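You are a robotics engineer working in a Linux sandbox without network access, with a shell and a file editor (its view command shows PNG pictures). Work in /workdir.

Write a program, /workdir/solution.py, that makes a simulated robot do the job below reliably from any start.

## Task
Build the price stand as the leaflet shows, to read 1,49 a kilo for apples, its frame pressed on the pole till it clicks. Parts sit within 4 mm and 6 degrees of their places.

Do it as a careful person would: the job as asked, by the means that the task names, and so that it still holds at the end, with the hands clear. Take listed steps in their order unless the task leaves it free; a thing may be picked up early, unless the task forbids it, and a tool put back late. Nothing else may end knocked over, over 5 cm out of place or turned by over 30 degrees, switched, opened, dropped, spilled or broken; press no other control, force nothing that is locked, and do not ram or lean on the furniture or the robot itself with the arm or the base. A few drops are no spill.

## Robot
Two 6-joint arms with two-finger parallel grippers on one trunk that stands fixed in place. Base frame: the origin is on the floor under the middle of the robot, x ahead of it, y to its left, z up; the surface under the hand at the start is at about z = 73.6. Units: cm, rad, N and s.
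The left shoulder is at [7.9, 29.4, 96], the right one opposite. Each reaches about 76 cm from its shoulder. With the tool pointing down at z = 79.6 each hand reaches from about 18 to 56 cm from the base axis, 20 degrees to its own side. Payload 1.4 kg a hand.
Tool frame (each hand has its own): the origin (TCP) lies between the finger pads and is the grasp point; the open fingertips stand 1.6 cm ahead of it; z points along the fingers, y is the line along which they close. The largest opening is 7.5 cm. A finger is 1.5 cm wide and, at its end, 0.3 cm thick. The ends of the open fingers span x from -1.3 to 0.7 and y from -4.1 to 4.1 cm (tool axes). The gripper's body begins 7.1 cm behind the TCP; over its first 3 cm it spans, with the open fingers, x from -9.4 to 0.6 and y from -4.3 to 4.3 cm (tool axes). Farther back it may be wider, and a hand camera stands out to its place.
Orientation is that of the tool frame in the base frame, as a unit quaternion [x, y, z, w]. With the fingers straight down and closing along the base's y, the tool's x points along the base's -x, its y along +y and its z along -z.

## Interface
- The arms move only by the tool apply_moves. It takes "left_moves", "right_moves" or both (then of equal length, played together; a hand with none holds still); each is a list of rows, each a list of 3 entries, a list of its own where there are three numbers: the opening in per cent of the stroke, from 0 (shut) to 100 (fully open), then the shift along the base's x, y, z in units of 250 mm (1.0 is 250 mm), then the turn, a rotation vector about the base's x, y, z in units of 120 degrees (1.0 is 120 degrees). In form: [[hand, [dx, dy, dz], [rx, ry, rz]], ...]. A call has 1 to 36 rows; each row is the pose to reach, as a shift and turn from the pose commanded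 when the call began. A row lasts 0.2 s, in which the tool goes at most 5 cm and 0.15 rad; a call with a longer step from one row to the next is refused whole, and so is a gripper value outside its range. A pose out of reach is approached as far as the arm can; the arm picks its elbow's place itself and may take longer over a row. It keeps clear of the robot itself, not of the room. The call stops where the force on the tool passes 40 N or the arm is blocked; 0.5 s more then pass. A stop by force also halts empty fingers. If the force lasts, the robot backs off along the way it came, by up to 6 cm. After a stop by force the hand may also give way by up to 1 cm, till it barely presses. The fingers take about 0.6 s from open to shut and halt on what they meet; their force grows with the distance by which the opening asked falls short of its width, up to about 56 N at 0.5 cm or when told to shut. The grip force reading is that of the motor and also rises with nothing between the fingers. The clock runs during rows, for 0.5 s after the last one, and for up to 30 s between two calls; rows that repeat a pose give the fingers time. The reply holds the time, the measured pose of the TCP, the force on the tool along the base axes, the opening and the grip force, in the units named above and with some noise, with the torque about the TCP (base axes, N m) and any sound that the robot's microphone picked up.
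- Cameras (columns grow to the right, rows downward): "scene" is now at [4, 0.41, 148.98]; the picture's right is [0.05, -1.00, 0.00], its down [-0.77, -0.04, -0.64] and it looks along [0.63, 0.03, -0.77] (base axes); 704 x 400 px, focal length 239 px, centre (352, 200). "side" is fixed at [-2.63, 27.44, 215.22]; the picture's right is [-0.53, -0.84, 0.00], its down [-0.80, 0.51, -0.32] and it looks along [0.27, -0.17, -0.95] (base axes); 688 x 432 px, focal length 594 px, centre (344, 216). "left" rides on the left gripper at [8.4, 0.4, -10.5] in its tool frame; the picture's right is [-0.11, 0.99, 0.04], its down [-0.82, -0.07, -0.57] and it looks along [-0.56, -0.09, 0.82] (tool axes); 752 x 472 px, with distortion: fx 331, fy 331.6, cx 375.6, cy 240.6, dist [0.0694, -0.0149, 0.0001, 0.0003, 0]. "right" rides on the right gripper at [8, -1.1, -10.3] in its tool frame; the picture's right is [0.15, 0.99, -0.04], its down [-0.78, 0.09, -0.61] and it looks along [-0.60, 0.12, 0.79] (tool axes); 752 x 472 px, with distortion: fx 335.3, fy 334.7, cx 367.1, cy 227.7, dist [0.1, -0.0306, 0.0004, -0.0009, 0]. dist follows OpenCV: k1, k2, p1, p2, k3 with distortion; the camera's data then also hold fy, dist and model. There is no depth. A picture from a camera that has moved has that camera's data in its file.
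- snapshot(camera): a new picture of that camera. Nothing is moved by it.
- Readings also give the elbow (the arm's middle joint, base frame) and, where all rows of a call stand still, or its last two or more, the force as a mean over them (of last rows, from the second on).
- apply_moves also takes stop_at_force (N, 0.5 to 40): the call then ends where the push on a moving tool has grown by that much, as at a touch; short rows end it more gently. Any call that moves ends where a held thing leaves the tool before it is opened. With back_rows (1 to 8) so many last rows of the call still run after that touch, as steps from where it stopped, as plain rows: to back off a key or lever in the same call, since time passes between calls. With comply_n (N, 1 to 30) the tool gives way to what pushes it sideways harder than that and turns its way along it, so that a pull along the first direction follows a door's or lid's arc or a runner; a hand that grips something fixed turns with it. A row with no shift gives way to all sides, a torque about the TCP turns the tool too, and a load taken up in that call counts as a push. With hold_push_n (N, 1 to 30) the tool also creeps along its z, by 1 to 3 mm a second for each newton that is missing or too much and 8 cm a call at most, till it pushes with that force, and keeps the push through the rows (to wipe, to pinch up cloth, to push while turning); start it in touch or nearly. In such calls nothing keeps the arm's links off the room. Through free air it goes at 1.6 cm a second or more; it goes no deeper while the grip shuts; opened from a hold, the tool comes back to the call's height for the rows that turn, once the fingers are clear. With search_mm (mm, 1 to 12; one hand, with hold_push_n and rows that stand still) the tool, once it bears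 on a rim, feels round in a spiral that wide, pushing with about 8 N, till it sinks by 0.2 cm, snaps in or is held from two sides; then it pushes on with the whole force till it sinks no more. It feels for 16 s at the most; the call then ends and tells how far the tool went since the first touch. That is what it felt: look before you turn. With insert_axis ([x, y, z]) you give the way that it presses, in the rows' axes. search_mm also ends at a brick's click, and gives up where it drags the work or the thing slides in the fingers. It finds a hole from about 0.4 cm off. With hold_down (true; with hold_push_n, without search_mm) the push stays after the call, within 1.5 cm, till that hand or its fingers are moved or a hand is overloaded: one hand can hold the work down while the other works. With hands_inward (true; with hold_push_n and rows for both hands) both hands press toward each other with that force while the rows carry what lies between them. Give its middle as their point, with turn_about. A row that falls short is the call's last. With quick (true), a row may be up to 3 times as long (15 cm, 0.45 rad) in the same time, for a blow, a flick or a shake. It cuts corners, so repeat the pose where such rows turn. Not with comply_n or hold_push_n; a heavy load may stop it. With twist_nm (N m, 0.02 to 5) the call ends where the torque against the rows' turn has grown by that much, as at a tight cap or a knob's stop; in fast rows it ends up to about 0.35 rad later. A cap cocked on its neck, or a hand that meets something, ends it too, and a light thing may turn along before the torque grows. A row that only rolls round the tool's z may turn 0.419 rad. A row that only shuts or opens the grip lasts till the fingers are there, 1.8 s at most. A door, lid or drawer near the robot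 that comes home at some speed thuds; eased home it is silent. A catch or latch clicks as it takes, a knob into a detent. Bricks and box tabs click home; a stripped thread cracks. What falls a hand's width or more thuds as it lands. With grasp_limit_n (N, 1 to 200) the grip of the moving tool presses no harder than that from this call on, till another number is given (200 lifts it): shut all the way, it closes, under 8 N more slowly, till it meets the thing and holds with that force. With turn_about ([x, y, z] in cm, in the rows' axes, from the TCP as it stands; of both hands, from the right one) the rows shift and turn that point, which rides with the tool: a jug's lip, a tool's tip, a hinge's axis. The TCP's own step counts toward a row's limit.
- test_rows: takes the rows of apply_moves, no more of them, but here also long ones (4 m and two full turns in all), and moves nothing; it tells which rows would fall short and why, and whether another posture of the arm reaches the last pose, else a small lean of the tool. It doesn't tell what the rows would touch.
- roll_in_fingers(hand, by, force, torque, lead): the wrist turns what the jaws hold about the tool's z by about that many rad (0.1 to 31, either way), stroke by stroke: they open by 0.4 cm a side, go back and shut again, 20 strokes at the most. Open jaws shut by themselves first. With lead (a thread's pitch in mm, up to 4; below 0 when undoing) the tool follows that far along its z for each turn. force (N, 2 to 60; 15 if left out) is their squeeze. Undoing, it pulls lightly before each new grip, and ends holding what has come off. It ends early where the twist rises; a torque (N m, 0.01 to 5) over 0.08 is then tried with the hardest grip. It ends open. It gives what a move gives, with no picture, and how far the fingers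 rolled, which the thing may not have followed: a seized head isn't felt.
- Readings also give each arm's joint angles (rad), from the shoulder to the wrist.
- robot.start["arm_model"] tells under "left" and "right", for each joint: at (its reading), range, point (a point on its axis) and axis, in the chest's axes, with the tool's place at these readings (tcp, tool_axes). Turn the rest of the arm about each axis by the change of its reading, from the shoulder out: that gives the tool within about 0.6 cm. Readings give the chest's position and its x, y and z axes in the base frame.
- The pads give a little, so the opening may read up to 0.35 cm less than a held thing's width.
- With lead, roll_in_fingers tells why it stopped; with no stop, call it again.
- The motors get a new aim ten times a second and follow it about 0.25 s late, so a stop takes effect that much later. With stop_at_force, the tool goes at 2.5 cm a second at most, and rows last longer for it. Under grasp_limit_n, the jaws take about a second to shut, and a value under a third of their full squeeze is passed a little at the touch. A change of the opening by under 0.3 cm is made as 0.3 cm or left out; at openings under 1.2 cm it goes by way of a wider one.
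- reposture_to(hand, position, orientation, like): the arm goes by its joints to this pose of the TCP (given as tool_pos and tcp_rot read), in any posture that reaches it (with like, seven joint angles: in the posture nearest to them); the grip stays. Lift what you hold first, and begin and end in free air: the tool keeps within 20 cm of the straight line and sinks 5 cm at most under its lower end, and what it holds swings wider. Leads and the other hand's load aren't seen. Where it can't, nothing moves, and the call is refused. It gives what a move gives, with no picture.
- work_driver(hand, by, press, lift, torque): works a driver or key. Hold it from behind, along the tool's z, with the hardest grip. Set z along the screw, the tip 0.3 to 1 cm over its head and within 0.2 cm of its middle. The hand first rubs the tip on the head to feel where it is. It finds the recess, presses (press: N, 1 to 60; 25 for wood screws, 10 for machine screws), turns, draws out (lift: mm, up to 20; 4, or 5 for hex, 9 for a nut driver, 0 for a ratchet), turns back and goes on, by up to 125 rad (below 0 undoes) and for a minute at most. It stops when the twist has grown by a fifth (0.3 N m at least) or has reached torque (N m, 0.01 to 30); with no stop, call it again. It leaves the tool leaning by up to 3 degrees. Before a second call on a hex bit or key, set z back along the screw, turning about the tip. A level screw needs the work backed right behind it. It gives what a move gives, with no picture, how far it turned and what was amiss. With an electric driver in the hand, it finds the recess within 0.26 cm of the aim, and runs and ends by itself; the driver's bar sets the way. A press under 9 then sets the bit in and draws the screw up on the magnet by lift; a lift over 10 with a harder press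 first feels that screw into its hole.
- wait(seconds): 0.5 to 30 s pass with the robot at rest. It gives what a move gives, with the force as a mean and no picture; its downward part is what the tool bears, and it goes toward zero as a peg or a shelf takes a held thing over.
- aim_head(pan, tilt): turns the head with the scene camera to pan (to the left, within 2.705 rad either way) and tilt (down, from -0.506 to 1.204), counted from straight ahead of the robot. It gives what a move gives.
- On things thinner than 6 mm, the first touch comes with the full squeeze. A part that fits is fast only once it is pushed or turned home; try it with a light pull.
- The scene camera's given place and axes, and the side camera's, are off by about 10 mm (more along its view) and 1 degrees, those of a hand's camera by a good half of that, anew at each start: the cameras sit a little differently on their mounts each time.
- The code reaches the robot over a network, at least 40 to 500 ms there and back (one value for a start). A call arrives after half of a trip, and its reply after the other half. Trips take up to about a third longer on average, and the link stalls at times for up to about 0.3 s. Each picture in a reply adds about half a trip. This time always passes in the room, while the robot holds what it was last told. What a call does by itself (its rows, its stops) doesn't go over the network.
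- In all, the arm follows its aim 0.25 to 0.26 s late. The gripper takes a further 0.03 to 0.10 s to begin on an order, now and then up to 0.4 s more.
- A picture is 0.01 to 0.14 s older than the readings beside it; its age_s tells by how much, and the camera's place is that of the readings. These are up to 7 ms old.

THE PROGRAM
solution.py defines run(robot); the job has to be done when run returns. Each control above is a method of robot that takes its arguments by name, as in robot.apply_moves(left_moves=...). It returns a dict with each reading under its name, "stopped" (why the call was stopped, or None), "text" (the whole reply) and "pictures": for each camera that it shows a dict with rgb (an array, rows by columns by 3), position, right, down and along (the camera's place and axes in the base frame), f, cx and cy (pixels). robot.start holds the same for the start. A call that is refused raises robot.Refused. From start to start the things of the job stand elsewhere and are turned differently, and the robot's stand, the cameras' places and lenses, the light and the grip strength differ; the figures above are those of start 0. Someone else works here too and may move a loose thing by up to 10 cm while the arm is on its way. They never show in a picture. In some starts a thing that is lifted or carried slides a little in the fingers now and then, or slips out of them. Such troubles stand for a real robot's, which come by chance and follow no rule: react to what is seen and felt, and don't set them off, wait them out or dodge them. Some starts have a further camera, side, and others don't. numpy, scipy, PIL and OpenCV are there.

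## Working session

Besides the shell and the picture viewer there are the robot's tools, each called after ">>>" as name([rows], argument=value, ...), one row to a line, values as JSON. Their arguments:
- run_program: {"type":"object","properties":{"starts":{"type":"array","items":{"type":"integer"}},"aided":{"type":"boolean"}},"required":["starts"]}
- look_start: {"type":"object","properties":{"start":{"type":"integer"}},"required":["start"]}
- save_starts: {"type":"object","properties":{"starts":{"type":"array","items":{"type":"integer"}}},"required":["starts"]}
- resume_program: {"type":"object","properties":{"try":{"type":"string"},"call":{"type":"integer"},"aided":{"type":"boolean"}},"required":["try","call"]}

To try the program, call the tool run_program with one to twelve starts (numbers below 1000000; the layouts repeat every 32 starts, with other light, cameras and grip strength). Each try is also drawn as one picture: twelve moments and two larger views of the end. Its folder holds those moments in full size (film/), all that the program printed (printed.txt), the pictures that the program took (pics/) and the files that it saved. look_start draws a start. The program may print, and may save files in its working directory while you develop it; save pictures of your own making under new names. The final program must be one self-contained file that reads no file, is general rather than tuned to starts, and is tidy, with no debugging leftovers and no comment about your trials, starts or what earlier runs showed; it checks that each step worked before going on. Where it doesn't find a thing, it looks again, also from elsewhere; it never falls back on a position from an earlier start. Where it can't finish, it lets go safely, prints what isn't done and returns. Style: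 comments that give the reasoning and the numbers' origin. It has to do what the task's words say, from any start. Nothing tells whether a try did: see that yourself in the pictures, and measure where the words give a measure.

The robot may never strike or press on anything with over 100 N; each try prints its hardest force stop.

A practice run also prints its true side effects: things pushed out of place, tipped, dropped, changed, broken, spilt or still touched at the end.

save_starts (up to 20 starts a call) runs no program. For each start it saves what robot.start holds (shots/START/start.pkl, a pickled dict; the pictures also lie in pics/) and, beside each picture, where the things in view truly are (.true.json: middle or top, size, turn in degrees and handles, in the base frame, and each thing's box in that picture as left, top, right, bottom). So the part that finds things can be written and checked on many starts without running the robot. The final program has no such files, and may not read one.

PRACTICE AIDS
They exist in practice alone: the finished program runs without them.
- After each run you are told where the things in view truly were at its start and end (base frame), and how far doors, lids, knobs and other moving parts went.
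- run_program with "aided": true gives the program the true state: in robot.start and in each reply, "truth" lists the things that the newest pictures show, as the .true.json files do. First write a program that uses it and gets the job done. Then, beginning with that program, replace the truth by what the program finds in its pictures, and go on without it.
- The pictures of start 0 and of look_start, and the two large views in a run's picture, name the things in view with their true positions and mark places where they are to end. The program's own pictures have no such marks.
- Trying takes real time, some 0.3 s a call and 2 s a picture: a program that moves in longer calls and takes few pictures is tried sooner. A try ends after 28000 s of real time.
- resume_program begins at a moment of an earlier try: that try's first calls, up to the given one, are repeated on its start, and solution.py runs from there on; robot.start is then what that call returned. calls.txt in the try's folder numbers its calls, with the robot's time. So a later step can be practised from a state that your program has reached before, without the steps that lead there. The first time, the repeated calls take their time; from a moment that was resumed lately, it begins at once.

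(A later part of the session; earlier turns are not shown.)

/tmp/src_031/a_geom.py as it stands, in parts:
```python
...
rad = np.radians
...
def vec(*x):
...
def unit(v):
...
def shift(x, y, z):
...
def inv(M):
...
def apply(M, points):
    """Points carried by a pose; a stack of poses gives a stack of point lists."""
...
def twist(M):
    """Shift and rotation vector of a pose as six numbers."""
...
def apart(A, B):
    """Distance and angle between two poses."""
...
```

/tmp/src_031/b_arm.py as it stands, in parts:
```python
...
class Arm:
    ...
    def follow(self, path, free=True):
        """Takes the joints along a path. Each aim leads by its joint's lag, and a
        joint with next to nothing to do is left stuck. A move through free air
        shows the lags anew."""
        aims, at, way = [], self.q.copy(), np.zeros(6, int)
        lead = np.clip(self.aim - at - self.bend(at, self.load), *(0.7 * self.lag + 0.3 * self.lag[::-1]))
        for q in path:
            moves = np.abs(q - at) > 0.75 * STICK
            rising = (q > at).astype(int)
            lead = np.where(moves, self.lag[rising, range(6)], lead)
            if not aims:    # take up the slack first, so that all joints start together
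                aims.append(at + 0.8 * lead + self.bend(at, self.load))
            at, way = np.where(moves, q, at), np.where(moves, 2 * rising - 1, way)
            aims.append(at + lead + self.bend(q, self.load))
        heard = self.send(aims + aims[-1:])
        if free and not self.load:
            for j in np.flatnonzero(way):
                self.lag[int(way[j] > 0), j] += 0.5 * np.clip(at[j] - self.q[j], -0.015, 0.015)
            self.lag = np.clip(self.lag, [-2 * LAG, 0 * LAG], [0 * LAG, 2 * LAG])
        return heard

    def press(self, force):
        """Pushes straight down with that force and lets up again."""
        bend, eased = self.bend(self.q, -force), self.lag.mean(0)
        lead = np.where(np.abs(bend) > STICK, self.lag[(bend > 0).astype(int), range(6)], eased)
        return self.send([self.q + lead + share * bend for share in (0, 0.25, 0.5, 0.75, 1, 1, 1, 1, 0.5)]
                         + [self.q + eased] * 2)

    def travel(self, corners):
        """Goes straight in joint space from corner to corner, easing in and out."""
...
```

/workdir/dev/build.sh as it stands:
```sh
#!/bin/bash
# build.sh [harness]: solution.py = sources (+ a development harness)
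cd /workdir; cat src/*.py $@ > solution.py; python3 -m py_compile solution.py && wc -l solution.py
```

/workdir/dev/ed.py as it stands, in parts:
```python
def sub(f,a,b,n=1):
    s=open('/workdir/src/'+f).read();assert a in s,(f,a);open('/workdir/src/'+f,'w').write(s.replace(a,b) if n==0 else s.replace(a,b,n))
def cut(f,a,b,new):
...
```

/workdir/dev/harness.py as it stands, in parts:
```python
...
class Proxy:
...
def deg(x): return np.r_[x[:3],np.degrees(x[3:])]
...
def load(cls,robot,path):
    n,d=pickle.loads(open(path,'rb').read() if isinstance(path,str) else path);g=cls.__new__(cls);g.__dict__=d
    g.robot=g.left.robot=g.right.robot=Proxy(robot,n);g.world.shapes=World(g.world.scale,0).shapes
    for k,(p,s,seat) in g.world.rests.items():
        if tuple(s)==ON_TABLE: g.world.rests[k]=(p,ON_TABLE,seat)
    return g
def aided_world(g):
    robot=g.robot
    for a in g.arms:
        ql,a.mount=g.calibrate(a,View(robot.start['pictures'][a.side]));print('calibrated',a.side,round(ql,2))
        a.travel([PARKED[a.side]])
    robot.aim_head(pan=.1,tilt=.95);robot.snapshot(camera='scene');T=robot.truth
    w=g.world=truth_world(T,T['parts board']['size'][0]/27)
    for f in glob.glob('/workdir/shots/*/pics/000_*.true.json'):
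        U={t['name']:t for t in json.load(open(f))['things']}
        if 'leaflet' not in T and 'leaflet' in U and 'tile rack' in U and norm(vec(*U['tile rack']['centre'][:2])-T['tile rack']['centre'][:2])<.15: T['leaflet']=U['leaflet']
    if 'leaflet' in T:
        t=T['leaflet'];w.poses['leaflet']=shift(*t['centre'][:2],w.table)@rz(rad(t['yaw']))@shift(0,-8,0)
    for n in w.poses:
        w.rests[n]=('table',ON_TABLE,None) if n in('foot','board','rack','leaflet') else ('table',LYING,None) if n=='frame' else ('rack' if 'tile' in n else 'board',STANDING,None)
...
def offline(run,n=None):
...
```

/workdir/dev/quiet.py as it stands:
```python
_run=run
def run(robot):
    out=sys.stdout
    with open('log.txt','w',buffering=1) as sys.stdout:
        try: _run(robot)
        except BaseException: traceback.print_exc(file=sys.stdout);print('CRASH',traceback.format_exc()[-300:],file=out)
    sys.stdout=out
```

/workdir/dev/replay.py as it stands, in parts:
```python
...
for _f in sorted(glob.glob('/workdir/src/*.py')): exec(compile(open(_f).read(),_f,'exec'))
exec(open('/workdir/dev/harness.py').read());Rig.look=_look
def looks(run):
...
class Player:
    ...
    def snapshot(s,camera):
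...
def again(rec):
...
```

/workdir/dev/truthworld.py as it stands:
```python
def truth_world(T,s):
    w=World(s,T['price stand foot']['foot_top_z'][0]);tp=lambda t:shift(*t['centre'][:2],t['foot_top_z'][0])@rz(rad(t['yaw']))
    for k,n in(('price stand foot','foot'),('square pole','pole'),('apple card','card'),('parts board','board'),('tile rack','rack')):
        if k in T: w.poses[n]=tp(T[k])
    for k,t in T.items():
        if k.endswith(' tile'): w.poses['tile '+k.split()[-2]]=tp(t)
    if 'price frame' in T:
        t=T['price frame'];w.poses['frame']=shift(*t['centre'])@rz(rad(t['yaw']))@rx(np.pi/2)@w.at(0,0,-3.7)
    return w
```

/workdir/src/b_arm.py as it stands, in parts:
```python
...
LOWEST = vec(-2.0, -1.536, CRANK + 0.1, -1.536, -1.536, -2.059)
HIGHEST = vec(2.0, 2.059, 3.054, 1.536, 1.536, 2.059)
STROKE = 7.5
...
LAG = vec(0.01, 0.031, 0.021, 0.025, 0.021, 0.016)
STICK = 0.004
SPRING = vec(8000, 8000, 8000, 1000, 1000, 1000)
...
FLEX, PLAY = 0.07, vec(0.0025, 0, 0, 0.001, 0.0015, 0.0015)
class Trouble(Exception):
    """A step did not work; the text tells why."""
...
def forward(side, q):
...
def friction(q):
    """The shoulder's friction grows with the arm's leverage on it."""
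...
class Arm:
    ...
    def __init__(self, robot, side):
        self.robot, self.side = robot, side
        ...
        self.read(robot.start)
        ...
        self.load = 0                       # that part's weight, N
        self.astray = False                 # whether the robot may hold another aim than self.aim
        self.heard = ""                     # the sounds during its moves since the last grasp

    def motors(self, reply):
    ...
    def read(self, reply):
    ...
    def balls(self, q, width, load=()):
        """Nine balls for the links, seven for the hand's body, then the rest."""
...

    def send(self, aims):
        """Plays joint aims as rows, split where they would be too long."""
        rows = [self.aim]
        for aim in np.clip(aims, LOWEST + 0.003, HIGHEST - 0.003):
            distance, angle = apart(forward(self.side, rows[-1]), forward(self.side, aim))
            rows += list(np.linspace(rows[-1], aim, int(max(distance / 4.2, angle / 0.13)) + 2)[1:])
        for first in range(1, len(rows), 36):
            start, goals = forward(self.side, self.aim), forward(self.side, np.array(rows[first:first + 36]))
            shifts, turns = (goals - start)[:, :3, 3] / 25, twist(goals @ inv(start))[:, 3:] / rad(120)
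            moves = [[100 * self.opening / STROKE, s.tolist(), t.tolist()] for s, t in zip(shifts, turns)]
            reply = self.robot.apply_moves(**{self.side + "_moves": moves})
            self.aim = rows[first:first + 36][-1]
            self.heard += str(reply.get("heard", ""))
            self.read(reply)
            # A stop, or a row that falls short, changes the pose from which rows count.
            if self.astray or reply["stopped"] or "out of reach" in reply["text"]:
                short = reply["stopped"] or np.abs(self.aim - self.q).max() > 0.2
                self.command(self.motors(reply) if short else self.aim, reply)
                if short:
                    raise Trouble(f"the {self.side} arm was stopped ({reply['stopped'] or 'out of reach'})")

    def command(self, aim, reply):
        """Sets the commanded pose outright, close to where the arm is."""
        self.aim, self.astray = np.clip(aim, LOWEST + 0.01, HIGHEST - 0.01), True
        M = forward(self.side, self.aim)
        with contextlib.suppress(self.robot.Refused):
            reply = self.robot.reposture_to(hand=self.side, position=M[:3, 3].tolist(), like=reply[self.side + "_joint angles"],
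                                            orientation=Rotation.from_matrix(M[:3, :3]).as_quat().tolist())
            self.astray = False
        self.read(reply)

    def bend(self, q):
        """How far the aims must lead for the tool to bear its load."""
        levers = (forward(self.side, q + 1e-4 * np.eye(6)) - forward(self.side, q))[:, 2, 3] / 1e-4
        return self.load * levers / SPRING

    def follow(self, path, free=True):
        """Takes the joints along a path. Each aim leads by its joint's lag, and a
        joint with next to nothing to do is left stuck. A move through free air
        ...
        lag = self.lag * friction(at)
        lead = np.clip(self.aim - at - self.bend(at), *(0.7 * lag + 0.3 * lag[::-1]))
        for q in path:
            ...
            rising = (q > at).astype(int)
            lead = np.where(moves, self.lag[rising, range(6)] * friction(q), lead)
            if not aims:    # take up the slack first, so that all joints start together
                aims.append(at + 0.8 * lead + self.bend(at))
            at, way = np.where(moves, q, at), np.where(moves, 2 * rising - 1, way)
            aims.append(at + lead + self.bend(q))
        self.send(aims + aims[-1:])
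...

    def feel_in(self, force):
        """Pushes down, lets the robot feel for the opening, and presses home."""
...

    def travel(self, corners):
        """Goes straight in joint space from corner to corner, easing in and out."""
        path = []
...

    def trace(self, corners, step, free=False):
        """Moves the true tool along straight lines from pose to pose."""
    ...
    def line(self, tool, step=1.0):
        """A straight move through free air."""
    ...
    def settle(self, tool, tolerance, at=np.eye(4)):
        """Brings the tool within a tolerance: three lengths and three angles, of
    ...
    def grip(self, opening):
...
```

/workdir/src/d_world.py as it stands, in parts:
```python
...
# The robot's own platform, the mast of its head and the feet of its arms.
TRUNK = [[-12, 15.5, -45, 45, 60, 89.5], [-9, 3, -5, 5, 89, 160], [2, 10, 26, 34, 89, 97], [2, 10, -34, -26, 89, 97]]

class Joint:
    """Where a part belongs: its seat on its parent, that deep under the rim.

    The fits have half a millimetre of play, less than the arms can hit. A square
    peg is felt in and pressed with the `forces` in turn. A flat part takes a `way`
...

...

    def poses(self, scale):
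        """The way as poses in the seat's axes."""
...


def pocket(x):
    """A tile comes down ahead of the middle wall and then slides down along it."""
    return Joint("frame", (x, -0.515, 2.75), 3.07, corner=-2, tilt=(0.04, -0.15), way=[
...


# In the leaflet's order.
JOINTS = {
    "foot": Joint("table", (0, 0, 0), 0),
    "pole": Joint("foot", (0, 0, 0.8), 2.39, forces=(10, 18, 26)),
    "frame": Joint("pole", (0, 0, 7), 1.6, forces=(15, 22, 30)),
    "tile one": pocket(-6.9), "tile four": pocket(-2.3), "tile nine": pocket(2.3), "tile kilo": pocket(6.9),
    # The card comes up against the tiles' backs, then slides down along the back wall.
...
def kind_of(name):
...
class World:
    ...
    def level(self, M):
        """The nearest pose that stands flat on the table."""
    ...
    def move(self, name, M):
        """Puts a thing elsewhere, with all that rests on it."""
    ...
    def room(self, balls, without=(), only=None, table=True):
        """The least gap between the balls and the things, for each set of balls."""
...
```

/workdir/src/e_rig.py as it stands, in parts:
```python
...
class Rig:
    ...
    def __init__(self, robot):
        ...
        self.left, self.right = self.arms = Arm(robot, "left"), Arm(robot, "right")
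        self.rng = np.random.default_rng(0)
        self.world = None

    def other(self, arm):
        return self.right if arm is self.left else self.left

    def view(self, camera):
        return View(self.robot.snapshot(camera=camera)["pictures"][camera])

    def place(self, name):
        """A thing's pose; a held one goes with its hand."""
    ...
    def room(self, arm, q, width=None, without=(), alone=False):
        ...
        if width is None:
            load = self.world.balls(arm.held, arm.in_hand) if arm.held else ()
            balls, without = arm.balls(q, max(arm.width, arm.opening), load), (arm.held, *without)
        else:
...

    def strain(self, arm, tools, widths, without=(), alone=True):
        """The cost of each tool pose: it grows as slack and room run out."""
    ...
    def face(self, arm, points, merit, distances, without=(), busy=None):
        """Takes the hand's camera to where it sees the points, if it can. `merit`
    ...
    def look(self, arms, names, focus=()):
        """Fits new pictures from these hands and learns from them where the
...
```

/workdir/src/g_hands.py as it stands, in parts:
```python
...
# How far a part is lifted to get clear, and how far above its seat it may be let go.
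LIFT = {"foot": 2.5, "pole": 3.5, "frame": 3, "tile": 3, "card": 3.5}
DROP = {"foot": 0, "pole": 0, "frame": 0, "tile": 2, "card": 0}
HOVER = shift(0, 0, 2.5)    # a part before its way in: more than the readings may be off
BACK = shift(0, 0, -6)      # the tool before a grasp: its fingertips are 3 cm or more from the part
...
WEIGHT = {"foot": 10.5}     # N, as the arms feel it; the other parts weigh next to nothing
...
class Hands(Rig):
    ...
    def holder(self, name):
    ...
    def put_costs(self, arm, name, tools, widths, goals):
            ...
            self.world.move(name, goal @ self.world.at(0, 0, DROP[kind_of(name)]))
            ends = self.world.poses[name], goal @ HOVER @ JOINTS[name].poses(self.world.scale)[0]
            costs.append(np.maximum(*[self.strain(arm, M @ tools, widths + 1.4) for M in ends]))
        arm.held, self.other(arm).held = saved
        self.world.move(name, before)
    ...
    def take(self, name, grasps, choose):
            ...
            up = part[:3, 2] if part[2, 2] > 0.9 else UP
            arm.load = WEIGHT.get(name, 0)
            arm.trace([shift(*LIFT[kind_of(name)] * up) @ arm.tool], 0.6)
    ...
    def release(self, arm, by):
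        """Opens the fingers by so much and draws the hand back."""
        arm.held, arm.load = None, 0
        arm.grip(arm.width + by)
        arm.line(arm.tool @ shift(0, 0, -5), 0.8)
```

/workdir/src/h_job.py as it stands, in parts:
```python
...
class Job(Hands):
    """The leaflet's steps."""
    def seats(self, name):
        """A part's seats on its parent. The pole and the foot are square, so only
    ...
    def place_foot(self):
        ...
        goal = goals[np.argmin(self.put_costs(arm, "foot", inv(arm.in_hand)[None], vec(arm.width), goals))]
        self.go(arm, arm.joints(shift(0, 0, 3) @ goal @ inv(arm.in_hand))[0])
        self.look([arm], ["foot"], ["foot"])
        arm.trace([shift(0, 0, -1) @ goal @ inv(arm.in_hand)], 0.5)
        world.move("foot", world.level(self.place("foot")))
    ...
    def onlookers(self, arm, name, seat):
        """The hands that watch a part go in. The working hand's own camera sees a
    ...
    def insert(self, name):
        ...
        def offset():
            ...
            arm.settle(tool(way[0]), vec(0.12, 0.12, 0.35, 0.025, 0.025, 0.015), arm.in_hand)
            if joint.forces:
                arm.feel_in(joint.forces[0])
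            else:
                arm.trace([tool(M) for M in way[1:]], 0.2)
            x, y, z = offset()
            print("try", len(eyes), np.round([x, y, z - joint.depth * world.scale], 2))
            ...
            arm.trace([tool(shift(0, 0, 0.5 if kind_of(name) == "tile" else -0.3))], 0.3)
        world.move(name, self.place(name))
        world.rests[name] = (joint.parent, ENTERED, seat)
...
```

```bash
cd /workdir && cat > /tmp/e.py <<'E'
exec(open('/workdir/dev/ed.py').read())
cut('b_arm.py','    def send(self','    def follow(','''    def send(self, aims):
        """Plays joint aims as rows, split where they would be too long."""
        aims = np.clip(aims, LOWEST + 0.003, HIGHEST - 0.003)
        while len(aims):
            rows = [self.aim]
            for aim in aims:
                distance, angle = apart(forward(self.side, rows[-1]), forward(self.side, aim))
                rows += list(np.linspace(rows[-1], aim, int(max(distance / 4.2, angle / 0.13)) + 2)[1:])
            start, goals = forward(self.side, self.aim), forward(self.side, np.array(rows[1:37]))
            shifts, turns = (goals - start)[:, :3, 3] / 25, twist(goals @ inv(start))[:, 3:] / rad(120)
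            moves = [[100 * self.opening / STROKE, s.tolist(), t.tolist()] for s, t in zip(shifts, turns)]
            reply = self.robot.apply_moves(**{self.side + "_moves": moves})
            self.aim, aims = rows[:37][-1], rows[37:]
            self.heard += str(reply.get("heard", ""))
            self.read(reply)
            if reply["stopped"] or "out of reach" in reply["text"]:
                short = reply["stopped"] or np.abs(self.aim - self.q).max() > 0.2
                self.reset(reply)
                self.other.reset(reply)
                if short:
                    raise Trouble(f"the {self.side} arm was stopped ({reply['stopped'] or 'out of reach'})")

    def reset(self, reply):
        """A stop, or a row that falls short, changes the poses from which both
        arms' rows count. So the present pose is commanded outright."""
        self.aim = np.clip(self.motors(reply), LOWEST + 0.01, HIGHEST - 0.01)
        M = forward(self.side, self.aim)
        with contextlib.suppress(self.robot.Refused):
            reply = self.robot.reposture_to(hand=self.side, position=M[:3, 3].tolist(), like=reply[self.side + "_joint angles"],
                                            orientation=Rotation.from_matrix(M[:3, :3]).as_quat().tolist())
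        self.read(reply)

    def bend(self, q, force):
        """How far the aims must lead for the tool to push upward with that force."""
        levers = (forward(self.side, q + 1e-4 * np.eye(6)) - forward(self.side, q))[:, 2, 3] / 1e-4
        return force * levers / SPRING

''')
sub('b_arm.py','self.bend(at)','self.bend(at, self.load)',0);sub('b_arm.py','self.bend(q)','self.bend(q, self.load)',0)
cut('b_arm.py','    def feel_in(','    def travel(','''    def press(self, force):
        """Pushes straight down with that force and lets up again."""
        bend, lag = self.bend(self.q, -force), self.lag * friction(self.q)
        lead = np.where(np.abs(bend) > STICK, lag[(bend > 0).astype(int), range(6)], lag.mean(0))
        self.send([self.q + lead + share * bend for share in (0, 0.25, 0.5, 0.75, 1, 1, 1, 1, 0.5)]
                  + [self.q + lag.mean(0)] * 2)

''')
cut('b_arm.py','        self.astray = False ','        self.heard = ""','        self.other = None                   # the other arm\n')
sub('e_rig.py','''        self.rng = np''','''        self.left.other, self.right.other = self.right, self.left
        self.rng = np''')
cut('e_rig.py','    def other(self, arm):','    def view(','')
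import re
for f in ('e_rig.py','g_hands.py','h_job.py'):
    s=open('/workdir/src/'+f).read();open('/workdir/src/'+f,'w').write(re.sub(r'self\.other\((\w+)\)',r'\1.other',s))
sub('d_world.py','[[-12, 15.5,','[[-12, 16.7,')
sub('g_hands.py','''            ends = self.world.poses[name], goal @ HOVER @ JOINTS[name].poses(self.world.scale)[0]
            costs.append(np.maximum(*[self.strain(arm, M @ tools, widths + 1.4) for M in ends]))
''','''            low, high = self.world.poses[name] @ tools, goal @ HOVER @ JOINTS[name].poses(self.world.scale)[0] @ tools
            costs.append(np.max([self.strain(arm, way, widths + 1.4) for way in (high, low, low @ BACK)], axis=0))
''')
E
python3 /tmp/e.py; python3 - <<'E'
s=open('/workdir/dev/harness.py').read()
s=s.replace("    for k,(p,s,seat) in g.world.rests.items():","    g.left.other,g.right.other=g.right,g.left\n    for a in g.arms: a.__dict__.setdefault('heard','')\n    for k,(p,s,seat) in g.world.rests.items():")
s+='''
def checkpoint(robot,pattern):
    for path in glob.glob(f'/workdir/runs/{pattern}'):
        g=load(Job,robot,path)
        if all(np.abs(a.motors(robot.start)-a.q).max()<0.012 for a in g.arms):
            print(path)
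            for a in g.arms: a.reset(robot.start)
            return g
'''
open('/workdir/dev/harness.py','w').write(s)
E
cat > dev/x_7.py <<'E'
def square(sign):
    return [(sign * x, sign * x, z, share, 0) for x, z, share in
            ((-0.4, 0.6, 1), (-0.4, -0.45, 1), (0.7, -0.55, 1), (0.4, -0.9, 0), (0, -1.1, 0))]
def run(robot):
    g=checkpoint(robot,'03[13]*/state_frame.pkl');w=g.world;name='frame';arm=g.holder(name);arm.lag=np.array([-LAG,LAG])
    t=np.linspace(0,1,19)
    spiral=[(0,0,.5,0,0),(0,0,-.25,0,0)]+[(r*np.cos(a),r*np.sin(a),z,0,0) for r,a,z in zip(.2+.4*t,6*np.pi*t,-.3-.35*t)]+[(0,0,-.7,0,0),(0,0,-1.1,0,0)]
    J=dict(tilt=Joint("pole",(0,0,7),1.6,tilt=(-.18,.18),way=square(-1)),spiral=Joint("pole",(0,0,7),1.6,way=spiral))
    J['tilt'].corner=vec(.535,.535,0)
    seat=g.seats(name)[0];marks=['foot','pole','frame']
    tool=lambda M:w.poses['pole']@seat@M@inv(arm.in_hand)
    eyes=g.onlookers(arm,name,w.poses['pole']@seat)
    def rel():
        g.look(eyes,marks,[name]);return deg(twist(inv(w.poses['pole']@seat)@g.place('frame')))
    rel()
    for k in ['spiral','tilt']*4:
        way=J[k].poses(w.scale)
        arm.line(tool(shift(0,0,.3)@way[0]),.5);rel()
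        arm.settle(tool(way[0]),vec(0.12, 0.12, 0.35, 0.025, 0.025, 0.015),arm.in_hand)
        arm.trace([tool(M) for M in way[1:]],.2);o=rel();print('RES',k,o,w.poses['foot'][:2,3])
        arm.trace([shift(0,0,3.5-o[2])@arm.tool],.4)
E
dev/build.sh dev/harness.py dev/x_7.py dev/quiet.py; grep -h "checkpoint frame" runs/033_start[03]/log.txt
```

```text
1599 solution.py
== checkpoint frame at call 84
== checkpoint frame at call 106
```

>>> resume_program(try="031_start6", call=75)

```text
start 6: the program ran to its end; ended at 361 s after 86 calls; force stops 0; side effects: price frame is still touched; picture: runs/034_start6/film.png
truly, at the start (base frame, cm): price stand foot middle [57.3, 9.1, 74.8], turned 59.0 degrees; square pole middle [53.9, 24.1, 78.7], turned -1.0 degrees; figure one tile middle [34.9, -20.4, 77.2], turned -106.0 degrees; figure four tile middle [42.7, -22.6, 77.2], turned -106.0 degrees; figure nine tile middle [38.7, -5.7, 77.2], turned -106.0 degrees; kilo tile middle [47.2, -8.0, 77.2], turned -106.0 degrees; apple card middle [58.3, 37.1, 80.7], turned -85.0 degrees; price frame middle [42.3, 10.8, 74.2], turned -68.0 degrees; figure seven tile middle [36.7, -13.0, 77.2], turned -106.0 degrees; figure six tile middle [45.1, -15.4, 77.2], turned -106.0 degrees; tile rack middle [40.9, -14.2, 74.6], turned -106.0 degrees; parts board middle [53.8, 33.5, 74.9], turned -85.0 degrees
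truly, at the end (base frame, cm): price stand foot middle [26.9, 6.7, 74.8], turned 24.0 degrees; square pole middle [26.9, 6.6, 78.5], turned -66.0 degrees; figure one tile middle [34.9, -20.4, 77.2], turned -106.0 degrees; figure four tile middle [42.7, -22.6, 77.2], turned -106.0 degrees; figure nine tile middle [38.7, -5.7, 77.2], turned -106.0 degrees; kilo tile middle [47.2, -8.0, 77.2], turned -106.0 degrees; apple card middle [58.3, 37.1, 80.7], turned -85.0 degrees; price frame middle [26.7, 6.8, 89.1], turned -66.0 degrees; figure seven tile middle [36.7, -13.0, 77.2], turned -106.0 degrees; parts board middle [53.8, 33.5, 74.9], turned -85.0 degrees; tile rack middle [40.9, -14.2, 74.6], turned -106.0 degrees; figure six tile middle [45.1, -15.4, 77.2], turned -106.0 degrees
```

```bash
cd /workdir && grep -hE "RES|Error|NOTE" runs/034*/log.txt
```

```text
RES spiral [ 0.06 -0.11  0.33 -0.62  1.17  0.18] [27.1   6.61]
RES tilt [ 0.15 -0.02  0.63  0.73 -1.07 -0.61] [27.11  6.62]
RES spiral [ 0.17 -0.14  0.39  0.2  -0.3  -0.71] [27.11  6.63]
RES tilt [ 0.   -0.01  1.04  0.57 -0.72 -0.71] [27.13  6.61]
RES spiral [ 0.04  0.05  0.58  1.01 -0.13 -0.51] [27.11  6.62]
RES tilt [ 0.02 -0.06  0.7   0.37 -0.94 -0.73] [27.12  6.62]
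RES spiral [ 0.06  0.01  0.74  0.33  0.66 -1.  ] [27.12  6.62]
RES tilt [-0.14  0.01  1.05  0.02 -0.06 -0.49] [27.12  6.63]
```

>>> resume_program(try="033_start0", call=84)

```text
start 0: the program ran to its end; ended at 354 s after 94 calls; force stops 0; side effects: price frame is still touched; picture: runs/035_start0/film.png
truly, at the start (base frame, cm): price stand foot middle [42.3, 10.0, 75.1], turned -28.0 degrees; square pole middle [40.8, 26.0, 78.7], turned -90.0 degrees; figure one tile middle [43.0, -27.5, 77.4], turned -76.0 degrees; figure four tile middle [50.2, -25.8, 77.4], turned -76.0 degrees; figure nine tile middle [39.7, -14.1, 77.4], turned -76.0 degrees; kilo tile middle [48.1, -11.6, 77.4], turned -85.0 degrees; apple card middle [44.3, 40.0, 80.6], turned -87.0 degrees; price frame middle [35.9, 45.5, 75.6], turned -48.0 degrees; parts board middle [40.2, 36.9, 75.2], turned -87.0 degrees; leaflet middle [66.5, 15.3, 86.9], turned -84.0 degrees; figure seven tile middle [41.3, -20.8, 77.4], turned -76.0 degrees; tile rack middle [45.0, -19.9, 74.9], turned -76.0 degrees; figure six tile middle [48.6, -19.0, 77.4], turned -76.0 degrees
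truly, at the end (base frame, cm): price stand foot middle [27.6, 8.0, 75.1], turned -44.0 degrees; square pole middle [27.6, 8.0, 78.5], turned -134.0 degrees; figure one tile middle [43.0, -27.5, 77.4], turned -76.0 degrees; figure four tile middle [50.2, -25.8, 77.4], turned -76.0 degrees; figure nine tile middle [39.7, -14.1, 77.4], turned -76.0 degrees; kilo tile middle [48.1, -11.6, 77.4], turned -85.0 degrees; apple card middle [44.3, 40.0, 80.6], turned -87.0 degrees; price frame middle [27.3, 8.4, 88.6], turned -44.0 degrees; parts board middle [40.2, 36.9, 75.2], turned -87.0 degrees; figure seven tile middle [41.3, -20.8, 77.4], turned -76.0 degrees; leaflet middle [66.5, 15.3, 86.9], turned -84.0 degrees; tile rack middle [45.0, -19.9, 74.9], turned -76.0 degrees; figure six tile middle [48.6, -19.0, 77.4], turned -76.0 degrees
```

>>> resume_program(try="033_start3", call=106)

```text
start 3: the program ran to its end; ended at 276 s after 16 calls; force stops 0; side effects: price frame is still touched; picture: runs/036_start3/film.png
truly, at the start (base frame, cm): price stand foot middle [52.3, 3.5, 75.7], turned -58.0 degrees; square pole middle [52.4, 18.4, 79.4], turned -83.0 degrees; figure one tile middle [46.9, -29.2, 78.0], turned -69.0 degrees; figure four tile middle [54.4, -26.4, 78.0], turned -69.0 degrees; figure nine tile middle [41.9, -15.8, 78.0], turned -69.0 degrees; kilo tile middle [49.3, -13.1, 78.0], turned -69.0 degrees; apple card middle [55.0, 33.0, 81.3], turned -83.0 degrees; price frame middle [42.4, 37.0, 76.1], turned 51.0 degrees; parts board middle [51.0, 29.5, 75.8], turned -83.0 degrees; figure seven tile middle [44.4, -22.5, 78.0], turned -69.0 degrees; figure six tile middle [51.9, -19.7, 78.0], turned -69.0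 degrees; tile rack middle [48.0, -21.2, 75.5], turned -69.0 degrees
truly, at the end (base frame, cm): price stand foot middle [29.6, 2.3, 75.7], turned -115.0 degrees; square pole middle [29.6, 2.3, 79.2], turned -115.0 degrees; figure one tile middle [46.9, -29.2, 78.0], turned -69.0 degrees; figure four tile middle [54.4, -26.4, 78.0], turned -69.0 degrees; figure nine tile middle [41.9, -15.8, 78.0], turned -69.0 degrees; kilo tile middle [49.3, -13.1, 78.0], turned -69.0 degrees; apple card middle [55.0, 33.0, 81.3], turned -83.0 degrees; price frame middle [29.4, 2.3, 89.1], turned -25.0 degrees; parts board middle [51.0, 29.5, 75.8], turned -83.0 degrees; figure seven tile middle [44.4, -22.5, 78.0], turned -69.0 degrees; figure six tile middle [51.9, -19.7, 78.0], turned -69.0 degrees; tile rack middle [48.0, -21.2, 75.5], turned -69.0 degrees
CRASH ^^^^^^^^^^^^^^^^^^^^^^^^^
  File "solution.py", line 351, in line
    self.trace([tool], step, free=True)
    ~~~~~~~~~~^^^^^^^^^^^^^^^^^^^^^^^^^
  File "solution.py", line 346, in trace
    raise Trouble(f"the {self.side} hand can't reach that far")
sol.Trouble: the right hand can't reach that far
```

```bash
cd /workdir && grep -hE "RES|Error|NOTE|Trouble:" runs/03[56]*/log.txt
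```

```text
RES spiral [ 0.   -0.03  0.21 -0.88  0.84 -0.38] [27.72  8.13]
RES tilt [ 0.01 -0.09  0.33 -1.43 -0.88 -0.  ] [27.72  8.14]
RES spiral [ 0.11 -0.08  0.15 -0.01  0.04 -0.3 ] [27.72  8.16]
RES tilt [ 0.09 -0.07  0.54 -0.33 -1.72  0.14] [27.73  8.15]
RES spiral [ 0.1  -0.03  0.46 -0.59 -0.89 -0.35] [27.7   8.18]
RES tilt [-0.72 -0.02  1.51  0.46 -0.16  0.28] [27.73  8.2 ]
RES spiral [-0.08  0.1   0.65  0.04  1.08 -0.04] [27.7   8.18]
RES tilt [-0.55  0.06  1.53 -0.08  0.22  0.1 ] [27.71  8.19]
RES spiral [ 0.   -0.12  0.27  0.3   1.13 -0.3 ] [29.72  2.1 ]
sol.Trouble: the right hand can't reach that far
```

```bash
cd /workdir && sed -e "s#03\[13\]\*/state_frame#033*/state_pole#; s/name='frame'/name='pole'/; s/\"pole\",(0,0,7),1.6/\"foot\",(0,0,.8),2.39/g; s/square(-1)/square(1)/; s/.535,.535/.7,.7/; s/w.poses\['pole'\]/w.poses['foot']/g; s/g.place('frame')/g.place('pole')/; s/seat=g.seats(name)\[0\];marks=.*/S=g.seats(name);seat=S[np.argmin(apart(w.poses['foot']@S,g.place('pole'))[1])];marks=['foot','pole']/" dev/x_7.py > dev/x_8.py; dev/build.sh dev/harness.py dev/x_8.py dev/quiet.py; grep -h "checkpoint pole" runs/033_start[036]/log.txt
```

```text
1599 solution.py
== checkpoint pole at call 31
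== checkpoint pole at call 33
== checkpoint pole at call 31
```

>>> resume_program(try="033_start6", call=31)

```text
start 6: the program ran to its end; ended at 267 s after 87 calls; force stops 0; side effects: price pole is still touched; picture: runs/037_start6/film.png
truly, at the start (base frame, cm): price stand foot middle [57.3, 9.1, 74.8], turned 59.0 degrees; square pole middle [53.9, 24.1, 78.7], turned -1.0 degrees; figure one tile middle [34.9, -20.4, 77.2], turned -106.0 degrees; figure four tile middle [42.7, -22.6, 77.2], turned -106.0 degrees; figure nine tile middle [38.7, -5.7, 77.2], turned -106.0 degrees; kilo tile middle [47.2, -8.0, 77.2], turned -106.0 degrees; apple card middle [58.3, 37.1, 80.7], turned -85.0 degrees; price frame middle [42.3, 10.8, 74.2], turned -68.0 degrees; figure seven tile middle [36.7, -13.0, 77.2], turned -106.0 degrees; figure six tile middle [45.1, -15.4, 77.2], turned -106.0 degrees; tile rack middle [40.9, -14.2, 74.6], turned -106.0 degrees; parts board middle [53.8, 33.5, 74.9], turned -85.0 degrees
truly, at the end (base frame, cm): price stand foot middle [26.5, 7.1, 74.8], turned 25.0 degrees; square pole middle [26.5, 7.2, 82.2], turned -65.0 degrees; figure one tile middle [34.9, -20.4, 77.2], turned -106.0 degrees; figure four tile middle [42.7, -22.6, 77.2], turned -106.0 degrees; figure nine tile middle [38.7, -5.7, 77.2], turned -106.0 degrees; kilo tile middle [47.2, -8.0, 77.2], turned -106.0 degrees; apple card middle [58.3, 37.1, 80.7], turned -85.0 degrees; price frame middle [40.0, 10.6, 74.2], turned -79.0 degrees; figure seven tile middle [36.7, -13.0, 77.2], turned -106.0 degrees; tile rack middle [40.9, -14.2, 74.6], turned -106.0 degrees; figure six tile middle [45.1, -15.4, 77.2], turned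 -106.0 degrees; parts board middle [53.8, 33.5, 74.9], turned -85.0 degrees
```

```bash
cd /workdir && grep -hE "RES|Error|NOTE|Trouble:" runs/037*/log.txt
```

```text
RES spiral [-0.11  0.    1.41 -0.18  1.03 -0.16] [26.85  7.42]
RES tilt [-0.14  0.03  1.31 -0.23  2.16  0.24] [26.86  7.42]
RES spiral [-0.1  -0.03  1.29 -0.18  0.8  -0.29] [26.86  7.41]
RES tilt [-0.19  0.03  1.39  0.32  2.44  0.25] [26.88  7.41]
RES spiral [-0.09  0.03  1.32 -0.16  0.91 -0.2 ] [26.88  7.4 ]
RES tilt [-0.08  0.03  1.39 -0.42  0.77 -0.33] [26.88  7.4 ]
RES spiral [-0.11 -0.03  1.26  0.02  1.09 -0.26] [26.87  7.39]
RES tilt [-0.21  0.05  1.35 -0.06  2.67 -0.25] [26.88  7.4 ]
```

```bash
cd /workdir && head -24 runs/033_start6/log.txt | tail -12 | cut -c1-200; cat > /tmp/a.py <<'E'
exec(open('/workdir/dev/replay.py').read())
for run in ('033_start6',):
  for n,s,q0,path,q,aim,lag,held in moves(run):
    if held=='foot' and len(path)>8:
        g=offline(run,n);a=getattr(g,s);print(n,deg(twist(a.grasp)),deg(twist(a.error)))
        for p in path: print((forward(s,p)@a.error@a.in_hand)[:3,3],round(float(g.room(a,p)),1),end='; ')
        print()
E
python3 /tmp/a.py
```

```text
   mv[13] l trace 2.5 miss [-1.12  0.61 -2.44] q [ 2 42  5 13  0  5] F [-0.2, -0.9, -15.3]
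 look[14] l doubt[0.33] 1.3s foot:0.82 dl[-0. -0.  0.  0. -0. -0.] d_foot[ 0.01 -0.06  0.05 -0.43 -0.39 -0.01]
   mv[15] l travel 28.5 miss [-1.04  1.25 -0.8 ] q [ 2  8 14 36 -5 -1] F [0.9, 0.2, -10.1]
 look[16] l doubt[1.0] 1.3s foot:0.78 dl[-0.  0.  0. -0. -0.  0.] d_foot[ 0.02  0.02  0.   -0.35 -0.01  0.2 ]
   mv[17] l trace 3.6 miss [-1.23  1.47  1.05] q [  0 -67   8 123 -10  -6] F [-8.5, 9.3, 20.0]
   mv[18] l grip 0.0 miss [ 0.6  -0.93 -0.39] q [ -4  29  -5 -61   7   5] F [1.3, -1.0, -0.3]
   mv[19] l trace 5.0 miss [-0.21  0.16 -0.15] q [-5  2  2  5 -9 -8] F [0.9, -3.0, -0.7]
 look[20] l doubt[1.0] 1.5s foot:0.92 dl[ 0.27 -0.1  -0.13 -0.59  0.08  0.2 ] d_foot[ 0.05 -0.13  0.    0.    0.   -0.08]
station [28.  6.] -65.0 34.29546594619751
===== pole
   mv[21] l travel 30.0 miss [0.21 0.14 0.21] q [  6   3 -13   9   8   7] F [-4.2, 0.1, 0.0]
 look[22] l doubt[1.0] 1.8s board:0.65 pole:0.74 card:0.93 dl[-0.2   0.12 -0.02  1.77  0.6  -0.09] d_pole[ 0.01 -0.08 -0.   -0.16  0.37 -0.06]
15 [ -0.     0.3    2.96 110.4  110.4  -29.58] [ 0.04  0.02 -0.35  1.29 -1.86 -0.24]
[55.97  9.2  73.87] 0.5; [55.51  8.32 75.71] 0.4; [54.65  7.22 78.16] 2.4; [53.54  6.26 80.5 ] 4.3; [52.57  5.65 82.14] 5.5; [52.19  5.44 82.72] 5.6; [51.68  4.92 83.04] 5.5; [50.22  3.56 83.91] 5.2; [48.1   1.84 85.03] 5.3; [45.87  0.3  86.07] 5.4; [44.17 -0.7  86.78] 6.2; [43.54 -1.05 87.03] 6.3; [42.99 -0.88 86.63] 6.1; [41.45 -0.35 85.51] 5.5; [39.2   0.55 83.96] 4.4; [36.71  1.72 82.32] 3.3; [34.48  2.93 80.92] 2.2; [32.94  3.86 79.99] 3.0; [32.4   4.2  79.67] 3.4; [31.77  4.43 79.1 ] 3.8; [30.22  5.04 77.8 ] 3.9; [28.65  5.7  76.58] 2.8; [28.   6.  76.1] 2.2; 
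```

```bash
cd /workdir && cat > /tmp/e.py <<'E'
exec(open('/workdir/dev/ed.py').read())
sub('b_arm.py','''            lead = np.where(moves, self.lag[rising, range(6)] * friction(q), lead)
''','''            extra = 0.2 * (2 * rising - 1) * np.abs(self.bend(q, self.load))    # a load adds friction
            lead = np.where(moves, self.lag[rising, range(6)] * friction(q) + extra, lead)
''')
sub('b_arm.py','return force * levers / SPRING','return (1 + FLEX) * force * levers / SPRING')
sub('g_hands.py','arm.load = WEIGHT.get(name, 0)','arm.load = WEIGHT.get(name, 0) * self.world.scale ** 3')
sub('g_hands.py','LIFT = {"foot": 2.5,','LIFT = {"foot": 4,')
sub('g_hands.py','''        arm.held, arm.load = None, 0
        arm.grip(arm.width + by)''','''        arm.load = 0
        arm.grip(0)     # takes the strain off the joints first, or the hand would jump
        arm.held = None
        arm.grip(arm.width + by)''')
sub('e_rig.py','''            load = self.world.balls(arm.held, arm.in_hand) if arm.held else ()
''','''            # A heavy part sways and sags, so it gets a millimetre more for each newton.
            load = self.world.balls(arm.held, arm.in_hand) + [0, 0, 0, 0.15 * arm.load] if arm.held else ()
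''')
sub('h_job.py','shift(0, 0, 3) @ goal @ inv(arm.in_hand))[0])','shift(0, 0, LIFT["foot"]) @ goal @ inv(arm.in_hand))[0])')
sub('h_job.py','arm.trace([shift(0, 0, -1) @ goal @ inv(arm.in_hand)], 0.5)','arm.trace([shift(0, 0, z) @ world.level(self.place("foot")) @ inv(arm.in_hand) for z in (1.5, -0.8)], 0.5)')
cut('d_world.py','    The fits have half','    def poses(','''    The fits have half a millimetre of play, less than the arms can hit. So a part
    finds the opening by touch, on a `way` of x, y, height over the rim, share of
    the tilt about its corner, and yaw. The way overshoots by some millimetres,
    which the soft arm takes up."""

    def __init__(self, parent, seat, depth, way, corner=0, tilt=(0, 0)):
        self.parent, self.seat, self.depth = parent, seat, depth
        self.way, self.corner, self.tilt = way, vec(corner, 0, 0), vec(*tilt, 0)

''')
sub('d_world.py','''    """A tile comes down ahead of the middle wall and then slides down along it."""''','''    """A tile comes tilted and off to one side, slides down along the middle wall
    till its low corner is in, is drawn sideways against the post and set upright."""''')
sub('d_world.py','''# In the leaflet's order.''','''# A square peg rubs round on the rim, ever wider and harder, till it drops in.
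SPIRAL = [(0, 0, 0.6, 0, 0), (0, 0, -0.25, 0, 0),
          *[(r * np.cos(15 * np.pi * r), r * np.sin(15 * np.pi * r), -0.1 - r, 0, 0) for r in np.linspace(0.2, 0.6, 19)],
          (0, 0, -0.7, 0, 0), (0, 0, -1.2, 0, 0)]
# In the leaflet's order.''')
sub('d_world.py','Joint("table", (0, 0, 0), 0)','Joint("table", (0, 0, 0), 0, [(0, 0, 1.5, 0, 0)])')
sub('d_world.py','forces=(10, 18, 26)','SPIRAL');sub('d_world.py','forces=(15, 22, 30)','SPIRAL')
cut('h_job.py','            if joint.forces:\n                arm.feel_in','            x, y, z = offset()','            arm.trace([tool(M) for M in way[1:]], 0.2)\n')
cut('h_job.py','        if joint.forces:\n            for force','        world.move(name, self.place(name))','''        arm.trace([tool(shift(0, 0, 0.5 if kind_of(name) == "tile" else -0.4))], 0.3)
        for force in (12, 17, 22, 27, 32) if name == "frame" else ():
            if "snap" not in arm.heard:
                arm.press(force)
                print("try", force)
        if name == "frame" and "snap" not in arm.heard:
            raise Trouble("the frame doesn't click")
''')
E
python3 /tmp/e.py; cat > dev/x_data.py <<'E'
def run(robot):
    g=Job(Proxy(robot));out={}
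    aided_world(g);w=g.world;out['head']=g.robot.rep;out['truth']=g.robot.truth
    for a,n,d in((g.right,'rack',(25,29)),(g.left,'board',(30,34))):
        M=w.poses[n];want=unit(M[:3,:3]@[0,-1,1])
        if not g.face(a,apply(M,[[x,y,4.5] for x in(-7,7) for y in(-5,3)]),lambda u:3*u@want,d,without=list(w.poses)): print('no view',n);continue
        out[a.side]=dict(pic=robot.snapshot(camera=a.side)['pictures'][a.side],q=a.q,width=a.width)
    out['start']=dict(robot.start);out['start']['pictures']={k:v for k,v in robot.start['pictures'].items() if k in('left','right')}
    pickle.dump(out,open('data.pkl','wb'))
E
sed -i "s/w=g.world=truth_world(T,T\['parts board'\]\['size'\]\[0\]\/27)/w=g.world=truth_world(T,T['parts board']['size'][0]\/27)/" dev/harness.py; dev/build.sh dev/harness.py dev/x_data.py dev/quiet.py; python3 dev/showdata.py 96 97 100 107
```

```text
1588 solution.py
```

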